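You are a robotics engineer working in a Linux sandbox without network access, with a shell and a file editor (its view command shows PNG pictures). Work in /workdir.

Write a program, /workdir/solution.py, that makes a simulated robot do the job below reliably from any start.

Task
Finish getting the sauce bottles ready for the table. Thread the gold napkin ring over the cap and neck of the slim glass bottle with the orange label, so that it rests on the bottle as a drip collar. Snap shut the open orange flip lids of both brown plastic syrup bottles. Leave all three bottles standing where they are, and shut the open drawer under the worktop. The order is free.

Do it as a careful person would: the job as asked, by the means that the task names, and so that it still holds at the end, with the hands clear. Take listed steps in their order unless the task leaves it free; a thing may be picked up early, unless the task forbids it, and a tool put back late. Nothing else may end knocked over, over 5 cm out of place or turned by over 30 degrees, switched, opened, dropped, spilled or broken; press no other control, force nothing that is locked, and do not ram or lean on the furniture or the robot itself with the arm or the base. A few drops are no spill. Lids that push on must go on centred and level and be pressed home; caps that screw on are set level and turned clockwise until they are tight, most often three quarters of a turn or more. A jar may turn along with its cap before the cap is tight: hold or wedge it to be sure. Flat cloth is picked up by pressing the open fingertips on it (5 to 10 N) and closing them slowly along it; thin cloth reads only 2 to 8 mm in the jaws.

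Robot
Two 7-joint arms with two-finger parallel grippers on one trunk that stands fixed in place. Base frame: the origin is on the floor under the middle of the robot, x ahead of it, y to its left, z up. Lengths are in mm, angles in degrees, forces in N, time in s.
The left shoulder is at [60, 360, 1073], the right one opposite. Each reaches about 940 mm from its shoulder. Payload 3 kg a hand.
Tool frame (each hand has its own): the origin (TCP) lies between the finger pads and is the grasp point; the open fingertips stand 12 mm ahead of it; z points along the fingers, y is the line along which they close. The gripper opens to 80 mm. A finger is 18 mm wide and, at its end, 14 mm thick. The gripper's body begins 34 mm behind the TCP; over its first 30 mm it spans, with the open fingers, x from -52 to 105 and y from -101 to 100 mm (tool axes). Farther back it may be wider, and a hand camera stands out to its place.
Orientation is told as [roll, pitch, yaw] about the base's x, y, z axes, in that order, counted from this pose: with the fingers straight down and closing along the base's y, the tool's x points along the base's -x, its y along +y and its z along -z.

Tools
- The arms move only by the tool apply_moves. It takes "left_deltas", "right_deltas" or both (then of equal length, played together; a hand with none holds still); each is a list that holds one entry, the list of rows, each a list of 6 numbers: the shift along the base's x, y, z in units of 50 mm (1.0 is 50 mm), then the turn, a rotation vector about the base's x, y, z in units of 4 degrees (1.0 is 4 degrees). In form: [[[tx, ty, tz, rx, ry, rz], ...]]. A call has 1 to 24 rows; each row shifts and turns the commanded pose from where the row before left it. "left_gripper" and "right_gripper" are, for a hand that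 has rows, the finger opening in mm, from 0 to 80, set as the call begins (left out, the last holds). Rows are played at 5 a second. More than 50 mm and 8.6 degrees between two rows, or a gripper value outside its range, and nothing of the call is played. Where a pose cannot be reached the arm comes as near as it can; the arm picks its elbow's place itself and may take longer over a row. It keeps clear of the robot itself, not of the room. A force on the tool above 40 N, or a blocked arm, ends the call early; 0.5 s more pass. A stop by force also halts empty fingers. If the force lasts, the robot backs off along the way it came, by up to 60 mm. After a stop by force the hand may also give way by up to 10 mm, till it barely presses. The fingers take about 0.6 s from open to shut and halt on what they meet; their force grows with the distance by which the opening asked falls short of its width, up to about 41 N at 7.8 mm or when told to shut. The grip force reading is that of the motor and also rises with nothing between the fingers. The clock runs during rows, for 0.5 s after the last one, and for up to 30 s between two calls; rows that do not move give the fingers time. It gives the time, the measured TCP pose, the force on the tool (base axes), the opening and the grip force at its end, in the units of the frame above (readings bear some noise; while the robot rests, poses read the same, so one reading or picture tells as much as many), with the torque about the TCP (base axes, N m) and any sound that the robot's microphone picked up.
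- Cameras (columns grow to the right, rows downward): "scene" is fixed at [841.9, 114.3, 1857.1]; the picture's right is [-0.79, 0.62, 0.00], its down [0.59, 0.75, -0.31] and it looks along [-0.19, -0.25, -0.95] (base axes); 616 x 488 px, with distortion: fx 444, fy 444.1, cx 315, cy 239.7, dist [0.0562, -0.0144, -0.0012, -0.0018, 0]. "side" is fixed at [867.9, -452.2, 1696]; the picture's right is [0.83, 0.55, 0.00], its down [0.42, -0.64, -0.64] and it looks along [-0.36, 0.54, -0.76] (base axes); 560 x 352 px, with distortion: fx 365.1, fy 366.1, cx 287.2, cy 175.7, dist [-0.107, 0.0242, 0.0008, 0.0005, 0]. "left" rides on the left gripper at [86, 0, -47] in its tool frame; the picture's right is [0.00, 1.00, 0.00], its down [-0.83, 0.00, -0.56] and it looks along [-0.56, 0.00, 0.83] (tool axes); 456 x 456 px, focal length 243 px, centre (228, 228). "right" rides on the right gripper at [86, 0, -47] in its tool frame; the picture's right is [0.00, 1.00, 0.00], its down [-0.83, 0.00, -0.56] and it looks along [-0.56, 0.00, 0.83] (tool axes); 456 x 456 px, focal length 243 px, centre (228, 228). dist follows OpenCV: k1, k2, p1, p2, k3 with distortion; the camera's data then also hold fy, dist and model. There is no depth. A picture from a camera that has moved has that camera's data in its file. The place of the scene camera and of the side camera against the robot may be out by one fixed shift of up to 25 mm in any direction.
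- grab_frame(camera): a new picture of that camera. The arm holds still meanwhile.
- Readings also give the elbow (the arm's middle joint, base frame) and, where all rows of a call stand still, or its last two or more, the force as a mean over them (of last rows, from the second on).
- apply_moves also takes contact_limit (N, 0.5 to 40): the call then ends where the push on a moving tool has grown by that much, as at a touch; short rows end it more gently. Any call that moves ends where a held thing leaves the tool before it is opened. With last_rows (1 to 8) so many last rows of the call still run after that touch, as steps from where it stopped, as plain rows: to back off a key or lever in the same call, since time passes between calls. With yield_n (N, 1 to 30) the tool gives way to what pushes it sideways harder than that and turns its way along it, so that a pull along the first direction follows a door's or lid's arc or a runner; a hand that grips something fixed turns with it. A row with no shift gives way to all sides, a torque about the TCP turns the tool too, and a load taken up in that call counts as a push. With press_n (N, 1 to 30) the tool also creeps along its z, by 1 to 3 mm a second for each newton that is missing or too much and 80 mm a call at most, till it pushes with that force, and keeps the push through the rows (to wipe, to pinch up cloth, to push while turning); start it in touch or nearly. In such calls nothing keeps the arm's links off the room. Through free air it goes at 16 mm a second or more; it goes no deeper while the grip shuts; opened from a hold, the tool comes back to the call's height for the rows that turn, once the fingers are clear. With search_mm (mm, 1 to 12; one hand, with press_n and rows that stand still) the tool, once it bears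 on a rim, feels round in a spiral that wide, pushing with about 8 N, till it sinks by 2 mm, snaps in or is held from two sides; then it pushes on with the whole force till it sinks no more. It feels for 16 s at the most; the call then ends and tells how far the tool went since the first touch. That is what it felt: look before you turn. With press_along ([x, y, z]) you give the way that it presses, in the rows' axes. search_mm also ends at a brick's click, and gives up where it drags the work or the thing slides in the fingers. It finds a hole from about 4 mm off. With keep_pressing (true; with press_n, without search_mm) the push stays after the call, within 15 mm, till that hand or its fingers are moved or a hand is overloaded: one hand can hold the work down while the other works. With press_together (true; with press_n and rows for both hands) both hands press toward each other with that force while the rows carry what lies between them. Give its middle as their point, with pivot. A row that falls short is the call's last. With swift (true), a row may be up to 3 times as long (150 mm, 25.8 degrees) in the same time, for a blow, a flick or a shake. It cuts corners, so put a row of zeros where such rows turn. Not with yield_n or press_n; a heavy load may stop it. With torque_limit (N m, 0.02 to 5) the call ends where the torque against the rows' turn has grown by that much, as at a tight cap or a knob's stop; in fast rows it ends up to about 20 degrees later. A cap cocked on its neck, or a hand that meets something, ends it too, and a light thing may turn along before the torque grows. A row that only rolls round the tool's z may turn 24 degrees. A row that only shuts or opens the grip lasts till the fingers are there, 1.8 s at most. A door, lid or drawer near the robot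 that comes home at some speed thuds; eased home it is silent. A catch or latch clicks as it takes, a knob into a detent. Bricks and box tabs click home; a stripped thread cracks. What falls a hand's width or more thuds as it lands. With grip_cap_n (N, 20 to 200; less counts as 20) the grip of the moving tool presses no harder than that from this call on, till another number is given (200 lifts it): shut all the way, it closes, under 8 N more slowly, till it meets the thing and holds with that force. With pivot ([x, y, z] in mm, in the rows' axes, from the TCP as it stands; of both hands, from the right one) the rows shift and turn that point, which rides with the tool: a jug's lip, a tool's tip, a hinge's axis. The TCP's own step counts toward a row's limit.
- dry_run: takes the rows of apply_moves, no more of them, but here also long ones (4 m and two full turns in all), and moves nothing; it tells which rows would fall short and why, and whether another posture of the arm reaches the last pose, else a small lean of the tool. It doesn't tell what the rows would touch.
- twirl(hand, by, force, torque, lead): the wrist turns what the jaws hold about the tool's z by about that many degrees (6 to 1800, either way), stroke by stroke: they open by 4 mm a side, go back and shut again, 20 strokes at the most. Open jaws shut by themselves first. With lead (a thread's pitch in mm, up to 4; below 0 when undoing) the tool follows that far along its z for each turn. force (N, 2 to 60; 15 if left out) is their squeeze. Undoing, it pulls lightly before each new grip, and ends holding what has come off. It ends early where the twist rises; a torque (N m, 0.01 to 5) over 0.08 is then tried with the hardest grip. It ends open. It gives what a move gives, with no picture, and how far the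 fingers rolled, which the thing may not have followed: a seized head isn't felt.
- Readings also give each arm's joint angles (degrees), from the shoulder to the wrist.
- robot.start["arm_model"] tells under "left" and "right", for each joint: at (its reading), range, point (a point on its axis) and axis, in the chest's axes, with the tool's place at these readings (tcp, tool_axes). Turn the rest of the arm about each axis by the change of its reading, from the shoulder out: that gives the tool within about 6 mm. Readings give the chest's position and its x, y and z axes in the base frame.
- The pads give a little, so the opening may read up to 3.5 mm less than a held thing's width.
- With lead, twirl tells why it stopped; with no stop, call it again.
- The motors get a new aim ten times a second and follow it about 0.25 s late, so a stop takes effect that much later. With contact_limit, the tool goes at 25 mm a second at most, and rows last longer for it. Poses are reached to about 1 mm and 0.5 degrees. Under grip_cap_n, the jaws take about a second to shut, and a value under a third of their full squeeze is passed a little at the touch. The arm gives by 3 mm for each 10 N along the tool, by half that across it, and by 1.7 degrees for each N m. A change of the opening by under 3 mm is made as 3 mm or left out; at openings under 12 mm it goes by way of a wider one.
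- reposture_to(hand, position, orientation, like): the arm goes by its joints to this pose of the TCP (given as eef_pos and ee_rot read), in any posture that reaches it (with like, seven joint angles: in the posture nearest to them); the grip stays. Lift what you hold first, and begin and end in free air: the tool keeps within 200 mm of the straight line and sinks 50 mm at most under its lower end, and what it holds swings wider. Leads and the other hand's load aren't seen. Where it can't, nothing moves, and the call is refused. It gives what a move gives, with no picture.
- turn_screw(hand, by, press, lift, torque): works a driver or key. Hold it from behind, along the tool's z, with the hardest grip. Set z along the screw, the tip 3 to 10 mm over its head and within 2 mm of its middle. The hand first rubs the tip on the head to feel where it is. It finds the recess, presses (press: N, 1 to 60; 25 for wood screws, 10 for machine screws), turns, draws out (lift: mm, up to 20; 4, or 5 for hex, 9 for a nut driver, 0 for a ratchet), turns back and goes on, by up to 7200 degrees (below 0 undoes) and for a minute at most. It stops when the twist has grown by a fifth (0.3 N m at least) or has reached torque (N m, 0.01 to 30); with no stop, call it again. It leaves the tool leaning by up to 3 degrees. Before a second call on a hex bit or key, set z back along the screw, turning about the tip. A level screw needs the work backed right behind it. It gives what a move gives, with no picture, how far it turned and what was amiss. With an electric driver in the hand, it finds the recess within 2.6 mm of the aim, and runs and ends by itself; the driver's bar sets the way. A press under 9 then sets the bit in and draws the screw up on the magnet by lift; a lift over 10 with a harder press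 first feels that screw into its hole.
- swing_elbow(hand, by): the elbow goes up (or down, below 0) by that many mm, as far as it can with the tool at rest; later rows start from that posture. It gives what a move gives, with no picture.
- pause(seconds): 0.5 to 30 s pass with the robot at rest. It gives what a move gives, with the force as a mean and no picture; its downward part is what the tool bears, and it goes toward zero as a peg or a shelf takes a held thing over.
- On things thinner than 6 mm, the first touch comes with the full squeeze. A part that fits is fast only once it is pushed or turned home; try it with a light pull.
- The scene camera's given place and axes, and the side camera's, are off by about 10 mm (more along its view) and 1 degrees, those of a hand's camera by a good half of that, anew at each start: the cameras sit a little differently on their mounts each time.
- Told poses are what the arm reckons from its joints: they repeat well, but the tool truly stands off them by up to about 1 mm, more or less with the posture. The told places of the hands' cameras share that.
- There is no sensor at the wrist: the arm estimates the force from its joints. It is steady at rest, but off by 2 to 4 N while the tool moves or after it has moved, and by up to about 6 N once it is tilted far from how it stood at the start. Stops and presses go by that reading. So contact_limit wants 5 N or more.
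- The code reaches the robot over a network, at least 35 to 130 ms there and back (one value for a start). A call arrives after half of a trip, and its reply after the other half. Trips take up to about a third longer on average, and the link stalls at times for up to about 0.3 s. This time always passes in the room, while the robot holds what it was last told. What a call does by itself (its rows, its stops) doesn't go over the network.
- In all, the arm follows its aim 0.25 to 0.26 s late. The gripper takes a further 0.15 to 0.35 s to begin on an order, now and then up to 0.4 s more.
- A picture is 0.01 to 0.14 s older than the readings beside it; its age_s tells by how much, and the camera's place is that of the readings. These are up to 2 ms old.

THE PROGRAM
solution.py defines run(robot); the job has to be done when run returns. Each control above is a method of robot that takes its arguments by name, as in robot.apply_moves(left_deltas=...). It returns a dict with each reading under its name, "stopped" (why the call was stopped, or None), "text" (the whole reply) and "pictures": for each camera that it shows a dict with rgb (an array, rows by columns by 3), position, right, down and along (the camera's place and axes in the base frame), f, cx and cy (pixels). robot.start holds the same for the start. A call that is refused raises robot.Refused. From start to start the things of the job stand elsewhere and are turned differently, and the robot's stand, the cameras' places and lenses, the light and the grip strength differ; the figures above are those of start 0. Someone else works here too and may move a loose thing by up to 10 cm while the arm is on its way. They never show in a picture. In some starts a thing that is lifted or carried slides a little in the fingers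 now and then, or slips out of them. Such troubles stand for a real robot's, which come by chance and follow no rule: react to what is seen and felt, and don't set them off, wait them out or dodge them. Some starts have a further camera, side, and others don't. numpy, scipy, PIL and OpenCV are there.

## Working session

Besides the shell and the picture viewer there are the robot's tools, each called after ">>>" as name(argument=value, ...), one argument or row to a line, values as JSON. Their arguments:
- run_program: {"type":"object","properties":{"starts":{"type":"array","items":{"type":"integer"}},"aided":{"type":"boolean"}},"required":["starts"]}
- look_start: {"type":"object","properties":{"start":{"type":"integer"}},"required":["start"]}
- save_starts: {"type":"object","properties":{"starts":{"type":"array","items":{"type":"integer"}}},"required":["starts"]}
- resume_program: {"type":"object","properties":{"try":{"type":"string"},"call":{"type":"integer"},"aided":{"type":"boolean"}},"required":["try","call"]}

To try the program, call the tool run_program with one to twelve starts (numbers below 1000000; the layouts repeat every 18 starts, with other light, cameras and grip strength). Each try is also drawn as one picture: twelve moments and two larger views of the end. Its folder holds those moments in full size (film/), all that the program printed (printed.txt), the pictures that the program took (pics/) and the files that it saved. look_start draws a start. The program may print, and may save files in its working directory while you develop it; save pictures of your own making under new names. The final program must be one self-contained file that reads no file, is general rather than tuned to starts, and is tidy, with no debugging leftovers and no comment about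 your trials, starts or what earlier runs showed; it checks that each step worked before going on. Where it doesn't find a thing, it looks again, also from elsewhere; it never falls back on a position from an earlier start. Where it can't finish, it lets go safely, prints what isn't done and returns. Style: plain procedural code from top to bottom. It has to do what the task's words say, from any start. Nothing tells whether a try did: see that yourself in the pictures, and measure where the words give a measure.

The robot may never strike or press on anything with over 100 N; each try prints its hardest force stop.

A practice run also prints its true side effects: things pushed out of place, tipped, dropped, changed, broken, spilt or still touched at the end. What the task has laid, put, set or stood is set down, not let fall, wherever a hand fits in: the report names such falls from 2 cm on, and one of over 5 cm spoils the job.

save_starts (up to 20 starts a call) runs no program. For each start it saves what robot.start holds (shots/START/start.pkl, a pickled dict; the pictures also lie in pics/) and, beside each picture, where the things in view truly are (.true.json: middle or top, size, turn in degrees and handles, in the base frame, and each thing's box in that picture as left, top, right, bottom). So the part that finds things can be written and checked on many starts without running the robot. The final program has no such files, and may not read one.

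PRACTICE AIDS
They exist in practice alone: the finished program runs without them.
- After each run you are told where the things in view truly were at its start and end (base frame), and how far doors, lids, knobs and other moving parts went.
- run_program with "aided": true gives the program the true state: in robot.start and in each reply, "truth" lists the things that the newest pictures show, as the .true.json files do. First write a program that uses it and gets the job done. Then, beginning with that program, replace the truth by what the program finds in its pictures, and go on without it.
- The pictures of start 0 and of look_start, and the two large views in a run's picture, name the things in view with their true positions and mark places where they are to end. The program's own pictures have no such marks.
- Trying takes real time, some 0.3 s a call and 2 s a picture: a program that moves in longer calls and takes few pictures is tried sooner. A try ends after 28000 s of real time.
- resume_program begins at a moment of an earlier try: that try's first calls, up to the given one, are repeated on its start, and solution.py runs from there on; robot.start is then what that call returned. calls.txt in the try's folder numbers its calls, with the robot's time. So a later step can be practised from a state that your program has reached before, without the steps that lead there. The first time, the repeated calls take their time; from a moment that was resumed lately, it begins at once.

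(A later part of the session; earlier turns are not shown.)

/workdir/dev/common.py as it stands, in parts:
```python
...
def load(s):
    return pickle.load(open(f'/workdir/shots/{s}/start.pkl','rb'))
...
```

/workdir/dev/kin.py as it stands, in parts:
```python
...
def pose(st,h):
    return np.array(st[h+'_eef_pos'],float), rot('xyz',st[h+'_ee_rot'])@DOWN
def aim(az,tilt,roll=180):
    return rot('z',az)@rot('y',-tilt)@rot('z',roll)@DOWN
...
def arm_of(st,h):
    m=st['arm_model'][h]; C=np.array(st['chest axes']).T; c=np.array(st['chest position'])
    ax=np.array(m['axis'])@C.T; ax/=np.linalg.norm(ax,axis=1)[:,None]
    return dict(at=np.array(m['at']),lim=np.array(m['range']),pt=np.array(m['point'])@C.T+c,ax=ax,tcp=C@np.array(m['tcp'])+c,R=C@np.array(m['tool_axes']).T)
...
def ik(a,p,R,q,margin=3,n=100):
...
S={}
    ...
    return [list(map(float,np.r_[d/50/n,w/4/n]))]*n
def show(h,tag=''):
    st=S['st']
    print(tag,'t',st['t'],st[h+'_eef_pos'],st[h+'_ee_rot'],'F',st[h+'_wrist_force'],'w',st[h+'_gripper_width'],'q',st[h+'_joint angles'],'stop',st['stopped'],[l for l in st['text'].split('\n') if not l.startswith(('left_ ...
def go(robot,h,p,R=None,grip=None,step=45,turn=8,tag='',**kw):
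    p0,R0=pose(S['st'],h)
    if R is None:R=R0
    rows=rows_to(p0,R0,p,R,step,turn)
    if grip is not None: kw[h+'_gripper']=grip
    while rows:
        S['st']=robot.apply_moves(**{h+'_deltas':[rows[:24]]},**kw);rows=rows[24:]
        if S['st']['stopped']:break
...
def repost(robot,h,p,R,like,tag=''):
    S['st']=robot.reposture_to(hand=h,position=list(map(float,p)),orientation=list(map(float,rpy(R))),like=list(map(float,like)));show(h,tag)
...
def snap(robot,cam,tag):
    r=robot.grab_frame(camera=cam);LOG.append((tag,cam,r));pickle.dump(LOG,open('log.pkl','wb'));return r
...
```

>>> run_program(
  starts=[0],
  aided=true,
)

```text
start 0: the program ran to its end; ended at 26 s after 28 calls; force stops 0; side effects: none; picture: runs/002_start0/film.png
truly, at the start (base frame, mm): napkin ring middle [751.0, 254.0, 924.0], turned 160.0 degrees; tangy sauce bottle middle [708.0, 27.0, 1001.0], turned 57.0 degrees; top end drawer middle [703.0, -258.0, 796.0], slid to 140.0 (shut 0.0, open 420.0); maple flavour bottle flip lid middle [820.0, 156.0, 1094.0], turned to 110.0 degrees (shut 0.0, open 150.0); second maple flavour bottle flip lid middle [830.0, -224.0, 1094.0], turned to 110.0 degrees (shut 0.0, open 150.0); lid middle [708.0, 27.0, 1087.0], turned 57.0 degrees; maple flavour bottle middle [820.0, 185.0, 993.0], turned 180.0 degrees
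truly, at the end (base frame, mm): napkin ring middle [751.0, 254.0, 924.0], turned 160.0 degrees; tangy sauce bottle middle [708.0, 27.0, 1001.0], turned 57.0 degrees; top end drawer middle [703.0, -258.0, 796.0], slid to 140.0 (shut 0.0, open 420.0); maple flavour bottle flip lid middle [820.0, 156.0, 1094.0], turned to 110.0 degrees (shut 0.0, open 150.0); second maple flavour bottle flip lid middle [830.0, -224.0, 1094.0], turned to 110.0 degrees (shut 0.0, open 150.0); coaster middle [615.0, -236.0, 806.0], turned -90.0 degrees; coaster middle [617.0, -357.0, 806.0], turned -85.0 degrees; maple flavour bottle middle [820.0, 185.0, 993.0], turned 180.0 degrees; lid middle [708.0, 27.0, 1087.0], turned 57.0 degrees; hob plus key middle [715.0, 500.0, 915.0], slid to -0.0 (shut 0.0, open 2.0); hob minus key middle [715.0, 560.0, 915.0], slid to -0.0 (shut 0.0, open 2.0); maple flavour bottle middle [830.0, -195.0, 993.0], turned 180.0 degrees
truly, parts that move: top end drawer slides from 0 (shut) to 420 (open) mm: 140 at the start, 140 to 140 on the way, 140 at the end; maple flavour bottle flip lid turns from 0 (shut) to 150 (open) degrees: 110 at the start, 110 to 110 on the way, 110 at the end; second maple flavour bottle flip lid turns from 0 (shut) to 150 (open) degrees: 110 at the start, 110 to 110 on the way, 110 at the end; hob plus key slides from 0 (shut) to 2 (open) mm: -0 at the start, -0 to -0 on the way, -0 at the end; hob minus key slides from 0 (shut) to 2 (open) mm: -0 at the start, -0 to -0 on the way, -0 at the end; blender speed dial turns from 0 (shut) to 120 (open) degrees: 0 at the start, 0 to 0 on the way, 0 at the end
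 [0.2, -0.1, -0.2] F [1.3, -1.6, 2.0] w 80.1 q [17.9, -11.0, -4.9, 142.5, -1.0, 48.3, 13.9] stop None ["right joints allow a turn about the tool's z of: [110.0, -230.0]"]
 t 25.5 [419.8, -257.5, 900.6] [-0.2, -19.9, 0.0] F [-0.1, -2.5, 0.4] w 80.1 q [-0.1, -12.4, 10.9, 170.3, -33.2, 2.9, 43.9] stop None ["right joints allow a turn about the tool's z of: [150.0, -280.0]"]
{'stopped': None, 'text': 'every row is in reach', 'every row is in reach': '', 'truth': [{'name': 'napkin ring', 'centre': [751.0, 254.0, 924.0], 'size': [46.0, 46.0, 28.0], 'yaw': 160.0, 'tilt': 0, 'foot_top_z': [910.0, 938.0]}, {'name': 'tangy sauce bottle', 'centre': [708.0, 27.0, 1001.0], 'size': [46.0, 46.0, 183.0], 'yaw': 57.0, 'tilt': 0, 'foot_top_z': [910.0, 1093.0]}, {'name': 'top end drawer', 'centre': [703.0, -258.0, 796.0], 'handles': [[478.0, -258.0, 812.0]], 'moves': 'slides', 'axis': [-1.0, 0.0, 0.0], 'now': 140.0, 'shut_open': [0.0, 420.0]}, {'name': 'maple flavour bottle flip lid', 'centre': [820.0, 156.0, 1094.0], 'handles': [[820.0, 152.0, 1115.0]], 'moves': 'turns', 'axis': [1.0, 0.0, 0.0], 'pivot': [820.0, 166.0, 1077.0], 'now': 110.0, 'shut_open': [0.0, 150.0]}, {'name': 'second maple flavour bottle flip lid', 'centre': [830.0, -224.0, 1094.0], 'handles': [[830.0, -228.0, 1115.0]], 'moves': 'turns', 'axis': [1.0, 0.0, 0.0], 'pivot': [830.0, -214.0, 1077.0], 'now': 110.0, 'shut_open': [0.0, 150.0]}, {'name': 'coaster', 'centre': [615.0, -236.0, 806.0], 'size': [87.0, 100.0, 7.0], 'yaw': -90.0, 'tilt': 0, 'foot_top_z': [803.0, 810.0]}, {'name': 'coaster', 'centre': [617.0, -357.0, 806.0], 'size': [87.0, 100.0, 7.0], 'yaw': -85.0, 'tilt': 0, 'foot_top_z': [803.0, 810.0]}, {'name': 'maple flavour bottle', 'centre': [820.0, 185.0, 993.0], 'size': [72.0, 46.0, 166.0], 'yaw': 180.0, 'tilt':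 0, 'foot_top_z': [910.0, 1076.0]}, {'name': 'lid', 'centre': [708.0, 27.0, 1087.0], 'size': [28.0, 28.0, 18.0], 'yaw': 57.0, 'tilt': 0, 'foot_top_z': [1078.0, 1096.0]}, {'name': 'hob plus key', 'centre': [715.0, 500.0, 915.0], 'handles': [[715.0, 500.0, 916.0]], 'moves': 'slides', 'axis': [0.0, 0.0, -1.0], 'now': -0.0, 'shut_open': [0.0, 2.0]}, {'name': 'hob minus key', 'centre': [715.0, 560.0, 915.0], 'handles': [[715.0, 560.0, 916.0]], 'moves': 'slides', 'axis': [0.0, 0.0, -1.0], 'now': -0.0, 'shut_open': [0.0, 2.0]}, {'name': 'maple flavour bottle', 'centre': [830.0, -195.0, 993.0], 'size': [72.0, 46.0, 166.0], 'yaw': 180.0, 'tilt': 0, 'foot_top_z': [910.0, 1076.0]}], 'pictures': {}}
```

```bash
cd /workdir; ls runs/002_start0 runs/002_start0/pics | head -80 | tr '\n' ' '; cut -c1-260 runs/002_start0/printed.txt | head -22; cat > dev/view.py <<'EOF'
import pickle,sys,cv2,numpy as np
L=pickle.load(open(sys.argv[1]+'/log.pkl','rb'))
idx=[int(i) for i in sys.argv[2].split(',')] if len(sys.argv)>2 and sys.argv[2]!='all' else range(len(L))
cols=int(sys.argv[3]) if len(sys.argv)>3 else 4
sc=float(sys.argv[4]) if len(sys.argv)>4 else 1
ims=[]
for i in idx:
    tag,cam,r=L[i]
    im=r['pictures'][cam]['rgb'][:,:,::-1].copy()
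    im=cv2.resize(im,(int(456*sc),int(456*sc)),interpolation=cv2.INTER_CUBIC)
    cv2.putText(im,f'{i} {tag}',(5,20),0,0.6,(0,255,0),2);ims.append(im)
while len(ims)%cols: ims.append(np.zeros_like(ims[0]))
cv2.imwrite('/tmp/v.png',np.vstack([np.hstack(ims[i:i+cols]) for i in range(0,len(ims),cols)]))
EOF
python3 dev/view.py runs/002_start0 all 4
```

```text
runs/002_start0: calls.txt film film.png log.pkl pics printed.txt solution.py  runs/002_start0/pics: 000_left.json 000_left.png 000_right.json 000_right.png 000_scene.json 000_scene.png 000_side.json 000_side.png 003_left.json 003_left.png 005_left.json 005_left.png 007_left.json 007_left.png 009_left.json 009_left.png 012_left.json 012_left.png 015_left.json 015_left.png 016_scene.json 016_scene.png 017_side.json 017_side.png 020_right.json 020_right.png 022_right.json 022_right.png 025_right.json 025_right.png 028_right.json 028_right.png 030_right.json 030_right.png <class 'list'> [{'name': 'napkin ring', 'centre': [751.0, 254.0, 924.0], 'size': [46.0, 46.0, 28.0], 'yaw': 160.0, 'tilt': 0, 'foot_top_z': [910.0, 938.0]}, {'name': 'tangy sauce bottle', 'centre': [708.0, 27.0, 1001.0], 'size': [46.0, 46.0, 183.0], 'yaw': 57.
[   9.9   -3.6   -0.5  121.9    1.2   16.7 -181.6] 0.001461271569052531
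flip t 5.3 [699.9, 254.4, 1199.4] [-0.2, 44.8, 170.0] F [-1.4, 0.2, 1.7] w 80.1 q [6.7, -3.5, 2.7, 121.8, 1.1, 16.9, -181.4] stop None []
dict_keys(['stopped', 'text', 'taken', 'truth', 'pictures']) taken
 t 7.1 [690.6, 26.1, 1200.3] [0.1, 44.9, 155.0] F [-2.4, 1.5, 1.2] w 80.1 q [16.2, 7.7, 11.9, 107.8, -9.4, 20.0, -170.2] stop None ["left joints allow a turn about the tool's z of: [40.0, -300.0]"]
[]
 t 8.4 [708.1, 27.1, 1125.4] [0.2, 45.3, 155.0] F [-1.3, 1.6, 0.7] w 80.1 q [20.5, 14.2, 6.3, 110.4, -11.2, 10.3, -169.0] stop None ["left joints allow a turn about the tool's z of: [70.0, -340.0]"]
 t 10.0 [789.3, 185.4, 1180.0] [0.3, 45.0, 167.1] F [-2.4, 0.1, 1.8] w 80.1 q [7.7, 14.8, 6.1, 101.2, -4.1, 19.1, -176.8] stop None ["left joints allow a turn about the tool's z of: [60.0, -330.0]"]
 t 11.0 [770.7, 185.6, 1130.2] [-0.7, 45.1, 166.5] F [-1.6, 0.6, 0.1] w 80.1 q [8.9, 14.4, 4.6, 109.3, -7.7, 11.4, -173.3] stop None ["left joints allow a turn about the tool's z of: [70.0, -340.0]"]
 t 12.6 [699.5, 269.7, 1179.7] [0.3, 44.9, 170.4] F [-2.2, 0.2, 0.6] w 80.1 q [1.9, -2.9, 6.4, 124.1, 6.1, 14.1, -186.6] stop None ["left joints allow a turn about the tool's z of: [20.0, -300.0]"]
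 t 14.1 [700.3, 289.8, 1019.9] [0.3, 44.8, 170.3] F [-0.6, 0.7, 0.4] w 80.1 q [-11.9, 12.2, 23.0, 131.1, 27.1, -8.2, -209.6] stop None ["left joints allow a turn about the tool's z of: [90.0, -360.0]"]
 t 15.6 [680.2, 289.8, 1179.8] [-0.3, 44.9, 170.0] F [-1.3, 0.7, 0.6] w 80.1 q [-3.2, -6.7, 10.2, 128.1, 11.4, 13.8, -192.5] stop None ["left joints allow a turn about the tool's z of: [20.0, -350.0]"]
 t 17.6 [559.4, -120.4, 1150.3] [-0.1, -30.0, 39.9] F [-0.5, -1.2, 0.0] w 80.1 q [19.2, -14.6, 5.2, 132.8, 16.1, 33.5, -26.5] stop None ["right joints allow a turn about the tool's z of: [150.0, -230.0]"]
 t 18.9 [640.5, -39.6, 1129.6] [-0.1, -34.9, 40.2] F [1.0, -2.6, 0.6] w 80.1 q [20.9, 3.9, 7.9, 117.5, 14.2, 24.9, -22.6] stop None ["right joints allow a turn about the tool's z of: [140.0, -180.0]"]
 t 20.9 [759.8, -194.9, 1130.4] [0.3, -34.9, 0.0] F [0.1, -4.0, 1.0] w 80.1 q [20.3, 13.4, -7.0, 104.7, -12.8, 28.4, 23.3] stop None ["right joints allow a turn about the tool's z of: [100.0, -240.0]"]
 t 22.6 [599.5, -195.1, 1129.9] [-0.2, -0.3, 0.1] F [1.6, -2.3, 1.1] w 80.1 q [20.3, 0.6, -3.3, 109.1, -0.2, 70.1, 17.0] stop None ["right joints allow a turn about the tool's z of: [100.0, -220.0]"]
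 t 24.0 [500.1, -258.3, 999.3] [0.2, -0.1, -0.2] F [1.3, -1.6, 2.0] w 80.1 q [17.9, -11.0, -4.9, 142.5, -1.0, 48.3, 13.9] stop None ["right joints allow a turn about the tool's z of: [110.0, -230.0]"]
 t 25.5 [419.8, -257.5, 900.6] [-0.2, -19.9, 0.0] F [-0.1, -2.5, 0.4] w 80.1 q [-0.1, -12.4, 10.9, 170.3, -33.2, 2.9, 43.9] stop None ["right joints allow a turn about the tool's z of: [150.0, -280.0]"]
{'stopped': None, 'text': 'every row is in reach', 'every row is in reach': '', 'truth': [{'name': 'napkin ring', 'centre': [751.0, 254.0, 924.0], 'size': [46.0, 46.0, 28.0], 'yaw': 160.0, 'tilt': 0, 'foot_top_z': [910.0, 938.0]}, {'name': 'tangy sauce bottle'
```

View /tmp/v.png

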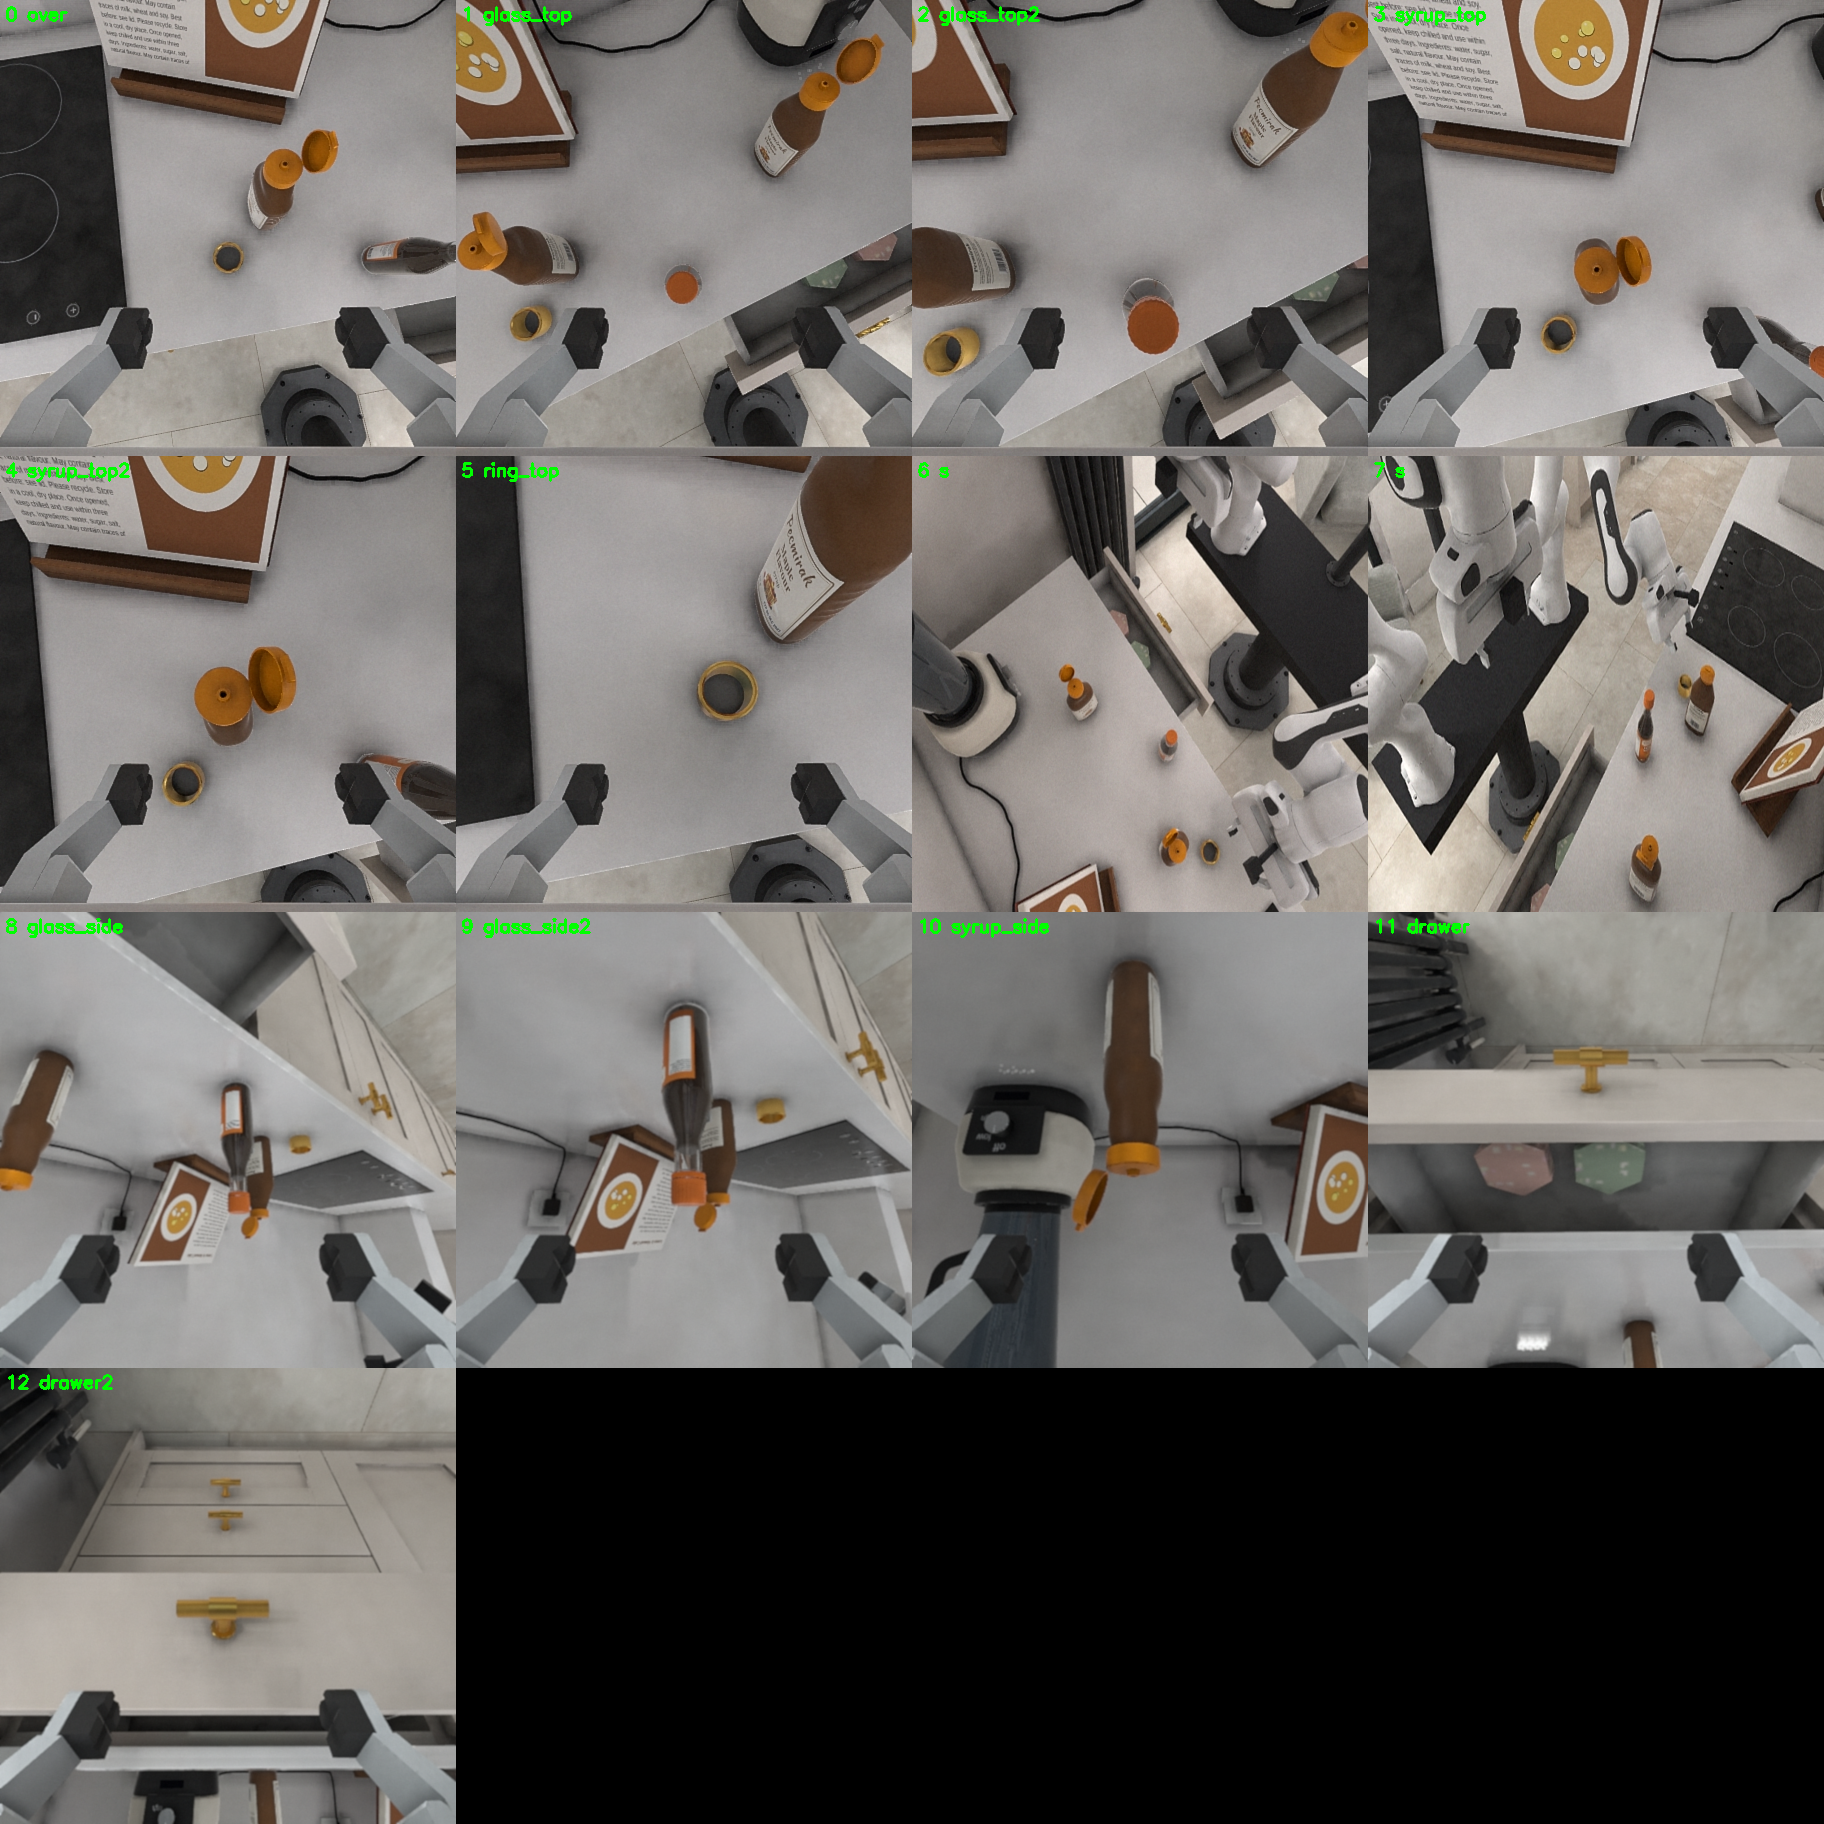

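```bash
cd /workdir/dev; cat > crop.py <<'EOF'
import pickle,sys,cv2,numpy as np
def crop(im,x,y,r,k):
    im=cv2.copyMakeBorder(im,r,r,r,r,cv2.BORDER_CONSTANT)
    return cv2.resize(im[y:y+2*r,x:x+2*r,::-1],None,fx=k,fy=k,interpolation=cv2.INTER_CUBIC)
if __name__=='__main__':
    L=pickle.load(open('../runs/002_start0/log.pkl','rb'))
    g=lambda i:L[i][2]['pictures'][L[i][1]]['rgb']
    cv2.imwrite('/tmp/v.png',np.vstack([np.hstack([crop(g(5),272,235,50,5),crop(g(4),245,232,62,500/124),crop(g(9),232,195,125,2)]),np.hstack([crop(g(10),200,260,62,500/124),crop(g(2),130,345,50,5),crop(g(2),370,345,50,5)])]))
EOF
python3 crop.py; cat ../runs/002_start0/calls.txt | cut -c1-200 | head -8
```

```text
1 5.3 s reposture_to
2 5.3 s grab_frame
3 7.1 s apply_moves
4 7.3 s grab_frame
5 8.4 s apply_moves
6 8.4 s grab_frame
7 10.0 s apply_moves
8 10.1 s grab_frame
```

View /tmp/v.png

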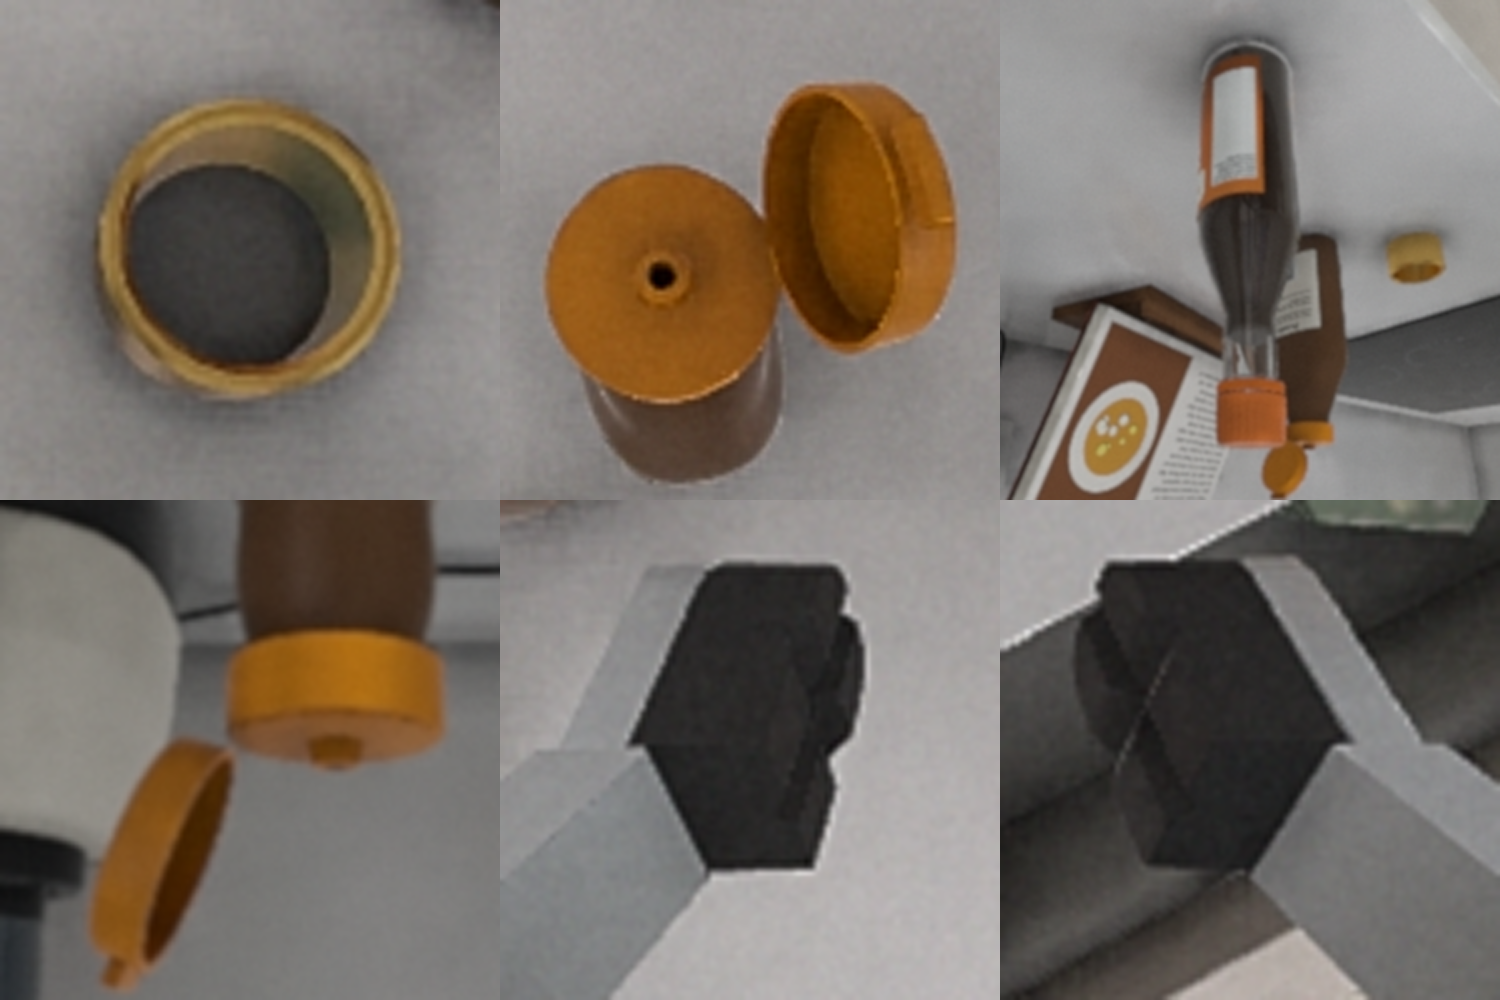

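```bash
cd /workdir/dev; cat > e2.py <<'EOF'
def tr(robot,cam,*names):
    r=snap(robot,cam,'tr')
    for t in r['truth']:
        if any(n in t['name'] for n in names): print('   >',t['name'],t['centre'],t.get('now'),t.get('tilt'),t.get('yaw'))
def run(robot):
    st=S['st']=robot.start;h='left';a=arm_of(st,h)
    R=aim(-10,45);p=np.array([751,254,1200.])
    q,e=ik(a,p,R,[10,0,0,90,0,45,-180])
    repost(robot,h,p,R,q,'flip')
    for i in range(2):
        S['st']=robot.apply_moves(left_deltas=[[[0,0,0,0,0,0]]]);show(h,'zero')
    for i in range(3):
        S['st']=robot.apply_moves(left_deltas=[[[0.01,0,0,0,0,0]]]);show(h,'half mm')
    go(robot,h,[751,254,980],R)
    go(robot,h,[751,254,929],R,contact_limit=8,tag='down');tr(robot,h,'ring')
    S['st']=robot.apply_moves(left_deltas=[[[0,0,0,0,0,0]]],left_gripper=0);show(h,'grip');tr(robot,h,'ring')
    go(robot,h,[751,254,980],R);tr(robot,h,'ring')
    go(robot,h,[740,254,1170],R)
    R=aim(-25,45)
    go(robot,h,[708,27,1170],R);tr(robot,h,'ring')
    go(robot,h,[708,27,1125],R);tr(robot,h,'ring')
    go(robot,h,[708,27,1000],R,contact_limit=6,tag='thread');tr(robot,h,'ring','tangy');tr(robot,'side','ring');tr(robot,'scene','ring')
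    S['st']=robot.apply_moves(left_deltas=[[[0,0,0,0,0,0]]],left_gripper=70);show(h,'open');tr(robot,h,'ring','tangy')
    p,_=pose(S['st'],h)
    go(robot,h,p-100*R[:,2],R);tr(robot,h,'ring','tangy')
    R=aim(0,45)
    go(robot,h,[700,120,1200],R,grip=0)
    go(robot,h,[812,120,1160],R)
    go(robot,h,[812,120,1112],R,contact_limit=8);tr(robot,h,'maple')
    for y,z in [(140,1112),(150,1112),(160,1112),(170,1112),(180,1110),(188,1106)]:
        go(robot,h,[812,y,z],R,step=4);tr(robot,h,'maple')
    go(robot,h,[812,190,1080],R,contact_limit=25,step=2);tr(robot,h,'maple');tr(robot,'side','maple')
    go(robot,h,[790,190,1180],R);tr(robot,h,'maple')
EOF
cat kin.py e2.py > ../solution.py
```

```text
(no output)
```

>>> run_program(
  starts=[0],
  aided=true,
)

```text
start 0: the program ran to its end; ended at 45 s after 47 calls; force stops 0; side effects: none; picture: runs/003_start0/film.png
truly, at the start (base frame, mm): napkin ring middle [751.0, 254.0, 924.0], turned 160.0 degrees; tangy sauce bottle middle [708.0, 27.0, 1001.0], turned 57.0 degrees; top end drawer middle [703.0, -258.0, 796.0], slid to 140.0 (shut 0.0, open 420.0); maple flavour bottle flip lid middle [820.0, 156.0, 1094.0], turned to 110.0 degrees (shut 0.0, open 150.0); second maple flavour bottle flip lid middle [830.0, -224.0, 1094.0], turned to 110.0 degrees (shut 0.0, open 150.0); lid middle [708.0, 27.0, 1087.0], turned 57.0 degrees; maple flavour bottle middle [820.0, 185.0, 993.0], turned 180.0 degrees
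truly, at the end (base frame, mm): napkin ring middle [812.0, 279.0, 924.0], turned 161.0 degrees; tangy sauce bottle middle [708.0, 27.0, 1001.0], turned 57.0 degrees; top end drawer middle [703.0, -258.0, 796.0], slid to 140.0 (shut 0.0, open 420.0); maple flavour bottle flip lid middle [820.0, 185.0, 1081.0], turned to -0.0 degrees (shut 0.0, open 150.0); second maple flavour bottle flip lid middle [830.0, -224.0, 1094.0], turned to 110.0 degrees (shut 0.0, open 150.0); maple flavour bottle middle [820.0, 185.0, 993.0], turned 180.0 degrees; lid middle [708.0, 27.0, 1087.0], turned 57.0 degrees; open cookbook middle [1111.0, 224.0, 1046.0], turned -112.0 degrees; cookbook stand middle [1096.0, 230.0, 1029.0], turned -112.0 degrees; hob plus key middle [715.0, 500.0, 915.0], slid to -0.0 (shut 0.0, open 2.0); maple flavour bottle middle [830.0, -195.0, 993.0], turned 180.0 degrees
truly, parts that move: top end drawer slides from 0 (shut) to 420 (open) mm: 140 at the start, 140 to 140 on the way, 140 at the end; maple flavour bottle flip lid turns from 0 (shut) to 150 (open) degrees: 110 at the start, -0 to 110 on the way, -0 at the end; second maple flavour bottle flip lid turns from 0 (shut) to 150 (open) degrees: 110 at the start, 110 to 110 on the way, 110 at the end; hob plus key slides from 0 (shut) to 2 (open) mm: -0 at the start, -0 to -0 on the way, -0 at the end; hob minus key slides from 0 (shut) to 2 (open) mm: -0 at the start, -0 to -0 on the way, -0 at the end; right pan cupboard door turns from 0 (shut) to 100 (open) degrees: 0 at the start, 0 to 0 on the way, 0 at the end
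110.2] [0.4, 44.8, 180.0] F [-1.7, 0.6, 0.4] w 0.0 q [7.5, 23.0, 5.7, 97.4, -34.2, 18.3, -139.7] stop None ["left joints allow a turn about the tool's z of: [80.0, -320.0]"]
   > maple flavour bottle flip lid [820.0, 183.0, 1087.0] 18.8 None None
   > second maple flavour bottle flip lid [830.0, -224.0, 1094.0] 110.0 None None
   > maple flavour bottle [820.0, 185.0, 993.0] None 0 180.0
   > maple flavour bottle [830.0, -195.0, 993.0] None 0 180.0
 t 40.7 [811.7, 188.1, 1105.6] [-0.3, 45.2, -179.9] F [-1.0, 1.5, 0.8] w 0.0 q [7.8, 22.8, 4.5, 98.3, -35.6, 17.4, -138.4] stop None ["left joints allow a turn about the tool's z of: [80.0, -320.0]"]
   > maple flavour bottle flip lid [820.0, 184.0, 1084.0] 8.6 None None
   > second maple flavour bottle flip lid [830.0, -224.0, 1094.0] 110.0 None None
   > maple flavour bottle [820.0, 185.0, 993.0] None 0 180.0
   > maple flavour bottle [830.0, -195.0, 993.0] None 0 180.0
 t 44.0 [811.4, 187.1, 1100.0] [0.9, 45.7, -179.8] F [-1.9, 0.8, 5.7] w 0.0 q [7.3, 23.2, 4.8, 99.0, -35.9, 15.2, -138.1] stop stopped in row 13 (left hand): the force on the tool changed by as much as was asked; the commanded pose now lies on the row's line, as far along as the tool got ["left joints allow a turn about the tool's z of: [80.0, -320.0]", 'heard: click', "stopped in row 13 (left hand): the force on the tool changed by as much as was asked; the commanded pose now lies on the row's line, as far along as the tool got"]
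   > maple flavour bottle flip lid [820.0, 185.0, 1081.0] -0.0 None None
   > second maple flavour bottle flip lid [830.0, -224.0, 1094.0] 110.0 None None
   > maple flavour bottle [820.0, 185.0, 993.0] None 0 180.0
   > maple flavour bottle [830.0, -195.0, 993.0] None 0 180.0
   > maple flavour bottle flip lid [820.0, 185.0, 1081.0] -0.0 None None
   > second maple flavour bottle flip lid [830.0, -224.0, 1094.0] 110.0 None None
   > maple flavour bottle [820.0, 185.0, 993.0] None 0 180.0
   > maple flavour bottle [830.0, -195.0, 993.0] None 0 180.0
 t 45.1 [789.9, 191.2, 1178.6] [-0.6, 44.3, 179.7] F [-1.7, 0.4, -0.4] w 0.0 q [4.2, 15.3, 9.9, 98.8, -28.7, 25.2, -145.7] stop None ["left joints allow a turn about the tool's z of: [70.0, -310.0]"]
   > maple flavour bottle flip lid [820.0, 185.0, 1081.0] -0.0 None None
   > second maple flavour bottle flip lid [830.0, -224.0, 1094.0] 110.0 None None
   > maple flavour bottle [820.0, 185.0, 993.0] None 0 180.0
   > maple flavour bottle [830.0, -195.0, 993.0] None 0 180.0
```

```bash
cd /workdir; sed -e 's/\["left joints[^"]*"/[/; s/"right joints[^"]*"//; s/stopped in row[^\[]*/STOP/' runs/003_start0/printed.txt | grep -v second | grep -v '830.0, -195' | cut -c1-190 | head -60
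```

```text
flip t 5.3 [750.4, 254.0, 1199.9] [-0.3, 45.0, 169.7] F [-2.0, 0.4, 0.5] w 80.1 q [8.1, 4.9, 0.7, 111.5, 2.2, 18.6, -183.2] stop None []
zero t 6.1 [750.4, 253.9, 1200.0] [-0.2, 45.0, 169.8] F [-2.0, 0.3, 0.5] w 80.1 q [8.1, 4.9, 0.7, 111.5, 2.2, 18.6, -183.1] stop None []
zero t 6.9 [750.4, 253.9, 1199.9] [-0.2, 45.0, 169.8] F [-2.0, 0.3, 0.5] w 80.1 q [8.1, 4.9, 0.7, 111.5, 2.2, 18.6, -183.1] stop None []
half mm t 7.7 [751.9, 254.1, 1199.8] [-0.2, 45.0, 169.8] F [-1.6, 0.9, 0.3] w 80.1 q [8.1, 5.2, 0.7, 111.2, 2.3, 18.7, -183.2] stop None []
half mm t 8.4 [751.8, 254.1, 1199.9] [-0.2, 45.0, 169.8] F [-1.6, 0.9, 0.2] w 80.1 q [8.1, 5.1, 0.7, 111.2, 2.3, 18.7, -183.2] stop None []
half mm t 9.2 [751.8, 254.1, 1199.9] [-0.2, 45.0, 169.8] F [-1.7, 1.0, 0.2] w 80.1 q [8.1, 5.1, 0.7, 111.2, 2.3, 18.7, -183.2] stop None []
 t 11.2 [750.8, 253.5, 980.2] [0.4, 45.0, 170.3] F [-1.3, 0.3, 0.3] w 80.1 q [4.3, 23.5, 4.8, 121.3, 1.0, -9.6, -183.1] stop None []
down t 13.8 [752.0, 254.5, 928.3] [-0.2, 45.1, 169.8] F [-1.7, 0.5, 2.1] w 80.1 q [5.8, 30.1, 2.9, 120.3, -0.1, -15.5, -182.2] stop None []
   > napkin ring [812.0, 279.0, 924.0] None 0 161.0
grip t 15.6 [751.8, 254.2, 928.6] [-0.2, 45.1, 169.8] F [-1.8, 0.4, 2.2] w 0.0 q [5.9, 30.1, 2.9, 120.4, -0.1, -15.5, -182.2] stop None []
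   > napkin ring [812.0, 279.0, 924.0] None 0 161.0
 t 16.8 [750.4, 253.5, 979.8] [-0.3, 45.1, 169.8] F [-1.4, -0.1, 1.1] w 0.0 q [5.6, 23.5, 2.9, 121.4, -1.5, -9.9, -180.7] stop None []
   > napkin ring [812.0, 279.0, 924.0] None 0 161.0
 t 18.4 [740.5, 255.5, 1170.3] [0.1, 44.7, 170.1] F [-1.5, 1.0, -0.2] w 0.0 q [4.5, 4.6, 4.4, 116.1, 2.0, 14.6, -182.9] stop None []
 t 20.9 [708.5, 27.0, 1170.4] [0.1, 45.3, 155.3] F [-1.8, 0.5, 0.4] w 0.0 q [16.2, 11.7, 11.1, 107.1, -11.0, 16.3, -169.3] stop None []
   > napkin ring [812.0, 279.0, 924.0] None 0 161.0
 t 21.9 [708.2, 26.9, 1124.3] [0.0, 44.9, 154.7] F [-0.7, 1.7, 1.0] w 0.0 q [16.6, 14.5, 10.2, 110.1, -13.9, 11.1, -167.3] stop None []
   > napkin ring [812.0, 279.0, 924.0] None 0 161.0
thread t 23.6 [707.8, 27.0, 1111.7] [0.1, 45.1, 154.7] F [-1.4, -0.6, 2.0] w 0.0 q [20.1, 15.2, 6.5, 111.1, -12.4, 8.9, -168.1] stop STOP[, "stopped in row 1 (left hand): the force on the to
   > napkin ring [812.0, 279.0, 924.0] None 0 161.0
   > tangy sauce bottle [708.0, 27.0, 1002.0] None 0 57.0
   > napkin ring [812.0, 279.0, 924.0] None 0 161.0
   > napkin ring [812.0, 279.0, 924.0] None 0 161.0
open t 25.9 [707.7, 25.8, 1111.7] [-0.1, 44.6, 154.6] F [-1.3, 0.9, 1.1] w 70.0 q [20.2, 15.3, 6.5, 110.7, -12.5, 9.8, -168.1] stop None []
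   > napkin ring [812.0, 279.0, 924.0] None 0 161.0
   > tangy sauce bottle [708.0, 27.0, 1001.0] None 0 57.0
 t 27.1 [642.9, 56.1, 1181.7] [0.2, 45.1, 155.3] F [0.8, -0.4, 0.8] w 70.0 q [17.9, -1.2, 9.3, 121.8, -5.9, 14.4, -172.3] stop None []
   > napkin ring [812.0, 279.0, 924.0] None 0 161.0
   > tangy sauce bottle [708.0, 27.0, 1001.0] None 0 57.0
 t 29.0 [700.6, 120.4, 1200.7] [0.1, 44.9, 179.9] F [-2.1, -0.2, 0.1] w 0.0 q [14.9, 3.2, 6.5, 110.7, -34.3, 27.4, -133.6] stop None []
 t 30.2 [811.2, 119.6, 1161.0] [-0.1, 45.1, -179.7] F [-2.1, 0.5, 0.3] w 0.0 q [13.4, 23.5, 5.9, 88.9, -33.6, 28.1, -137.5] stop None []
 t 32.7 [812.2, 120.0, 1111.3] [-0.1, 45.2, 179.8] F [-1.8, 1.3, 0.8] w 0.0 q [14.4, 25.9, 3.6, 92.1, -37.9, 22.3, -132.8] stop None []
   > maple flavour bottle flip lid [820.0, 156.0, 1094.0] 110.0 None None
   > maple flavour bottle [820.0, 185.0, 993.0] None 0 180.0
 t 34.5 [812.7, 140.8, 1111.7] [0.0, 45.2, 179.9] F [-1.7, -0.4, 0.6] w 0.0 q [12.3, 24.8, 4.1, 93.9, -37.0, 20.9, -134.8] stop None []
   > maple flavour bottle flip lid [820.0, 160.0, 1096.0] 96.3 None None
   > maple flavour bottle [820.0, 185.0, 993.0] None 0 180.0
 t 35.7 [811.9, 149.4, 1111.9] [0.1, 44.5, 179.9] F [-1.4, 0.0, 0.8] w 0.0 q [10.9, 24.3, 4.9, 94.6, -35.6, 21.1, -136.6] stop None []
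   > maple flavour bottle flip lid [820.0, 167.0, 1097.0] 76.6 None None
   > maple flavour bottle [820.0, 185.0, 993.0] None 0 180.0
 t 37.0 [812.3, 159.9, 1111.6] [-0.2, 45.1, -179.9] F [-1.2, -0.2, 0.5] w 0.0 q [10.6, 23.8, 4.3, 95.6, -36.4, 19.9, -136.1] stop None []
   > maple flavour bottle flip lid [820.0, 177.0, 1094.0] 46.2 None None
   > maple flavour bottle [820.0, 185.0, 993.0] None 0 180.0
 t 38.2 [811.4, 169.5, 1112.1] [-0.2, 45.1, -179.9] F [-2.1, -0.5, 0.4] w 0.0 q [9.5, 23.1, 4.5, 96.6, -35.9, 19.3, -137.1] stop None []
   > maple flavour bottle flip lid [820.0, 180.0, 1091.0] 32.3 None None
   > maple flavour bottle [820.0, 185.0, 993.0] None 0 180.0
 t 39.4 [812.6, 180.6, 1110.2] [0.4, 44.8, 180.0] F [-1.7, 0.6, 0.4] w 0.0 q [7.5, 23.0, 5.7, 97.4, -34.2, 18.3, -139.7] stop None []
   > maple flavour bottle flip lid [820.0, 183.0, 1087.0] 18.8 None None
   > maple flavour bottle [820.0, 185.0, 993.0] None 0 180.0
 t 40.7 [811.7, 188.1, 1105.6] [-0.3, 45.2, -179.9] F [-1.0, 1.5, 0.8] w 0.0 q [7.8, 22.8, 4.5, 98.3, -35.6, 17.4, -138.4] stop None []
   > maple flavour bottle flip lid [820.0, 184.0, 1084.0] 8.6 None None
   > maple flavour bottle [820.0, 185.0, 993.0] None 0 180.0
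 t 44.0 [811.4, 187.1, 1100.0] [0.9, 45.7, -179.8] F [-1.9, 0.8, 5.7] w 0.0 q [7.3, 23.2, 4.8, 99.0, -35.9, 15.2, -138.1] stop STOP[, 'heard: click', "stopped in row 13 (left hand): the forc
   > maple flavour bottle flip lid [820.0, 185.0, 1081.0] -0.0 None None
   > maple flavour bottle [820.0, 185.0, 993.0] None 0 180.0
   > maple flavour bottle flip lid [820.0, 185.0, 1081.0] -0.0 None None
   > maple flavour bottle [820.0, 185.0, 993.0] None 0 180.0
 t 45.1 [789.9, 191.2, 1178.6] [-0.6, 44.3, 179.7] F [-1.7, 0.4, -0.4] w 0.0 q [4.2, 15.3, 9.9, 98.8, -28.7, 25.2, -145.7] stop None []
   > maple flavour bottle flip lid [820.0, 185.0, 1081.0] -0.0 None None
   > maple flavour bottle [820.0, 185.0, 993.0] None 0 180.0
```

```bash
cd /workdir/dev; python3 - <<'EOF'
s=open('kin.py').read()
i=s.index('def show');j=s.index('def go(')
s=s[:i]+'''def show(h,tag=''):
    st=S['st']
    print(tag,'t',st['t'],st[h+'_eef_pos'],st[h+'_ee_rot'],'F',st[h+'_wrist_force'],'w',st[h+'_gripper_width'],'q',[round(x) for x in st[h+'_joint angles']],(st['stopped'] or '')[:90],[l[:150] for l in st['text'].split('\\n') if not l.startswith(('left','right','t:','chest','stopped'))] or '')
def tr(robot,cam,*names):
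    r=snap(robot,cam,'tr');o=None
    for t in r['truth']:
        if any(n in t['name'] for n in names): print('   >',t['name'],t['centre'],t.get('now'),t.get('tilt'),t.get('yaw'));o=o or t
    return o
'''+s[j:]
open('kin.py','w').write(s)
EOF
cat > e3.py <<'EOF'
def run(robot):
    st=S['st']=robot.start
    h='right';a=arm_of(st,h)
    go(robot,h,[430,-258,950],aim(0,20,0),grip=0)
    go(robot,h,[430,-258,820],aim(0,20,0));tr(robot,h,'drawer')
    go(robot,h,[650,-258,820],contact_limit=30,tag='push');tr(robot,h,'drawer');tr(robot,'side','drawer')
    go(robot,h,[480,-258,820]);tr(robot,h,'drawer')
    go(robot,h,[450,-350,1300],aim(0,0,0))
    h='left';a=arm_of(st,h)
    R=aim(-5,45);p=np.array([751,320,1200.])
    q,e=ik(a,p,R,[10,0,0,90,0,45,-180])
    repost(robot,h,p,R,q,'flip')
    for tilt in (45,55,60,65):
        go(robot,h,[751,340,990],aim(-2,tilt))
        go(robot,h,[751,340,960],aim(-2,tilt))
        go(robot,h,[751,340,900],contact_limit=6,tag=f'table {tilt}',step=2)
    R=aim(-5,45)
    go(robot,h,[751,300,1000],R)
    c=np.array(tr(robot,h,'ring')['centre'])
    go(robot,h,c+[0,0,56],R)
    c=np.array(tr(robot,h,'ring')['centre'])
    go(robot,h,c+[0,0,5],R,contact_limit=8,tag='down');tr(robot,h,'ring')
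    S['st']=robot.apply_moves(left_deltas=[[[0,0,0,0,0,0]]],left_gripper=0);show(h,'grip');tr(robot,h,'ring')
    go(robot,h,c+[0,0,56],R);tr(robot,h,'ring')
    go(robot,h,c+[-20,20,250],R)
    R=aim(-25,45)
    go(robot,h,[708,27,1170],R);tr(robot,h,'ring')
    go(robot,h,[708,27,1125],R);tr(robot,h,'ring')
    go(robot,h,[708,27,1000],R,contact_limit=6,tag='thread');tr(robot,h,'ring','tangy');tr(robot,'side','ring');tr(robot,'scene','ring')
    S['st']=robot.apply_moves(left_deltas=[[[0,0,0,0,0,0]]],left_gripper=70);show(h,'open');tr(robot,h,'ring','tangy')
    p,_=pose(S['st'],h)
    go(robot,h,p-100*R[:,2],R);tr(robot,h,'ring','tangy')
EOF
cat kin.py e3.py > ../solution.py
```

```text
(no output)
```

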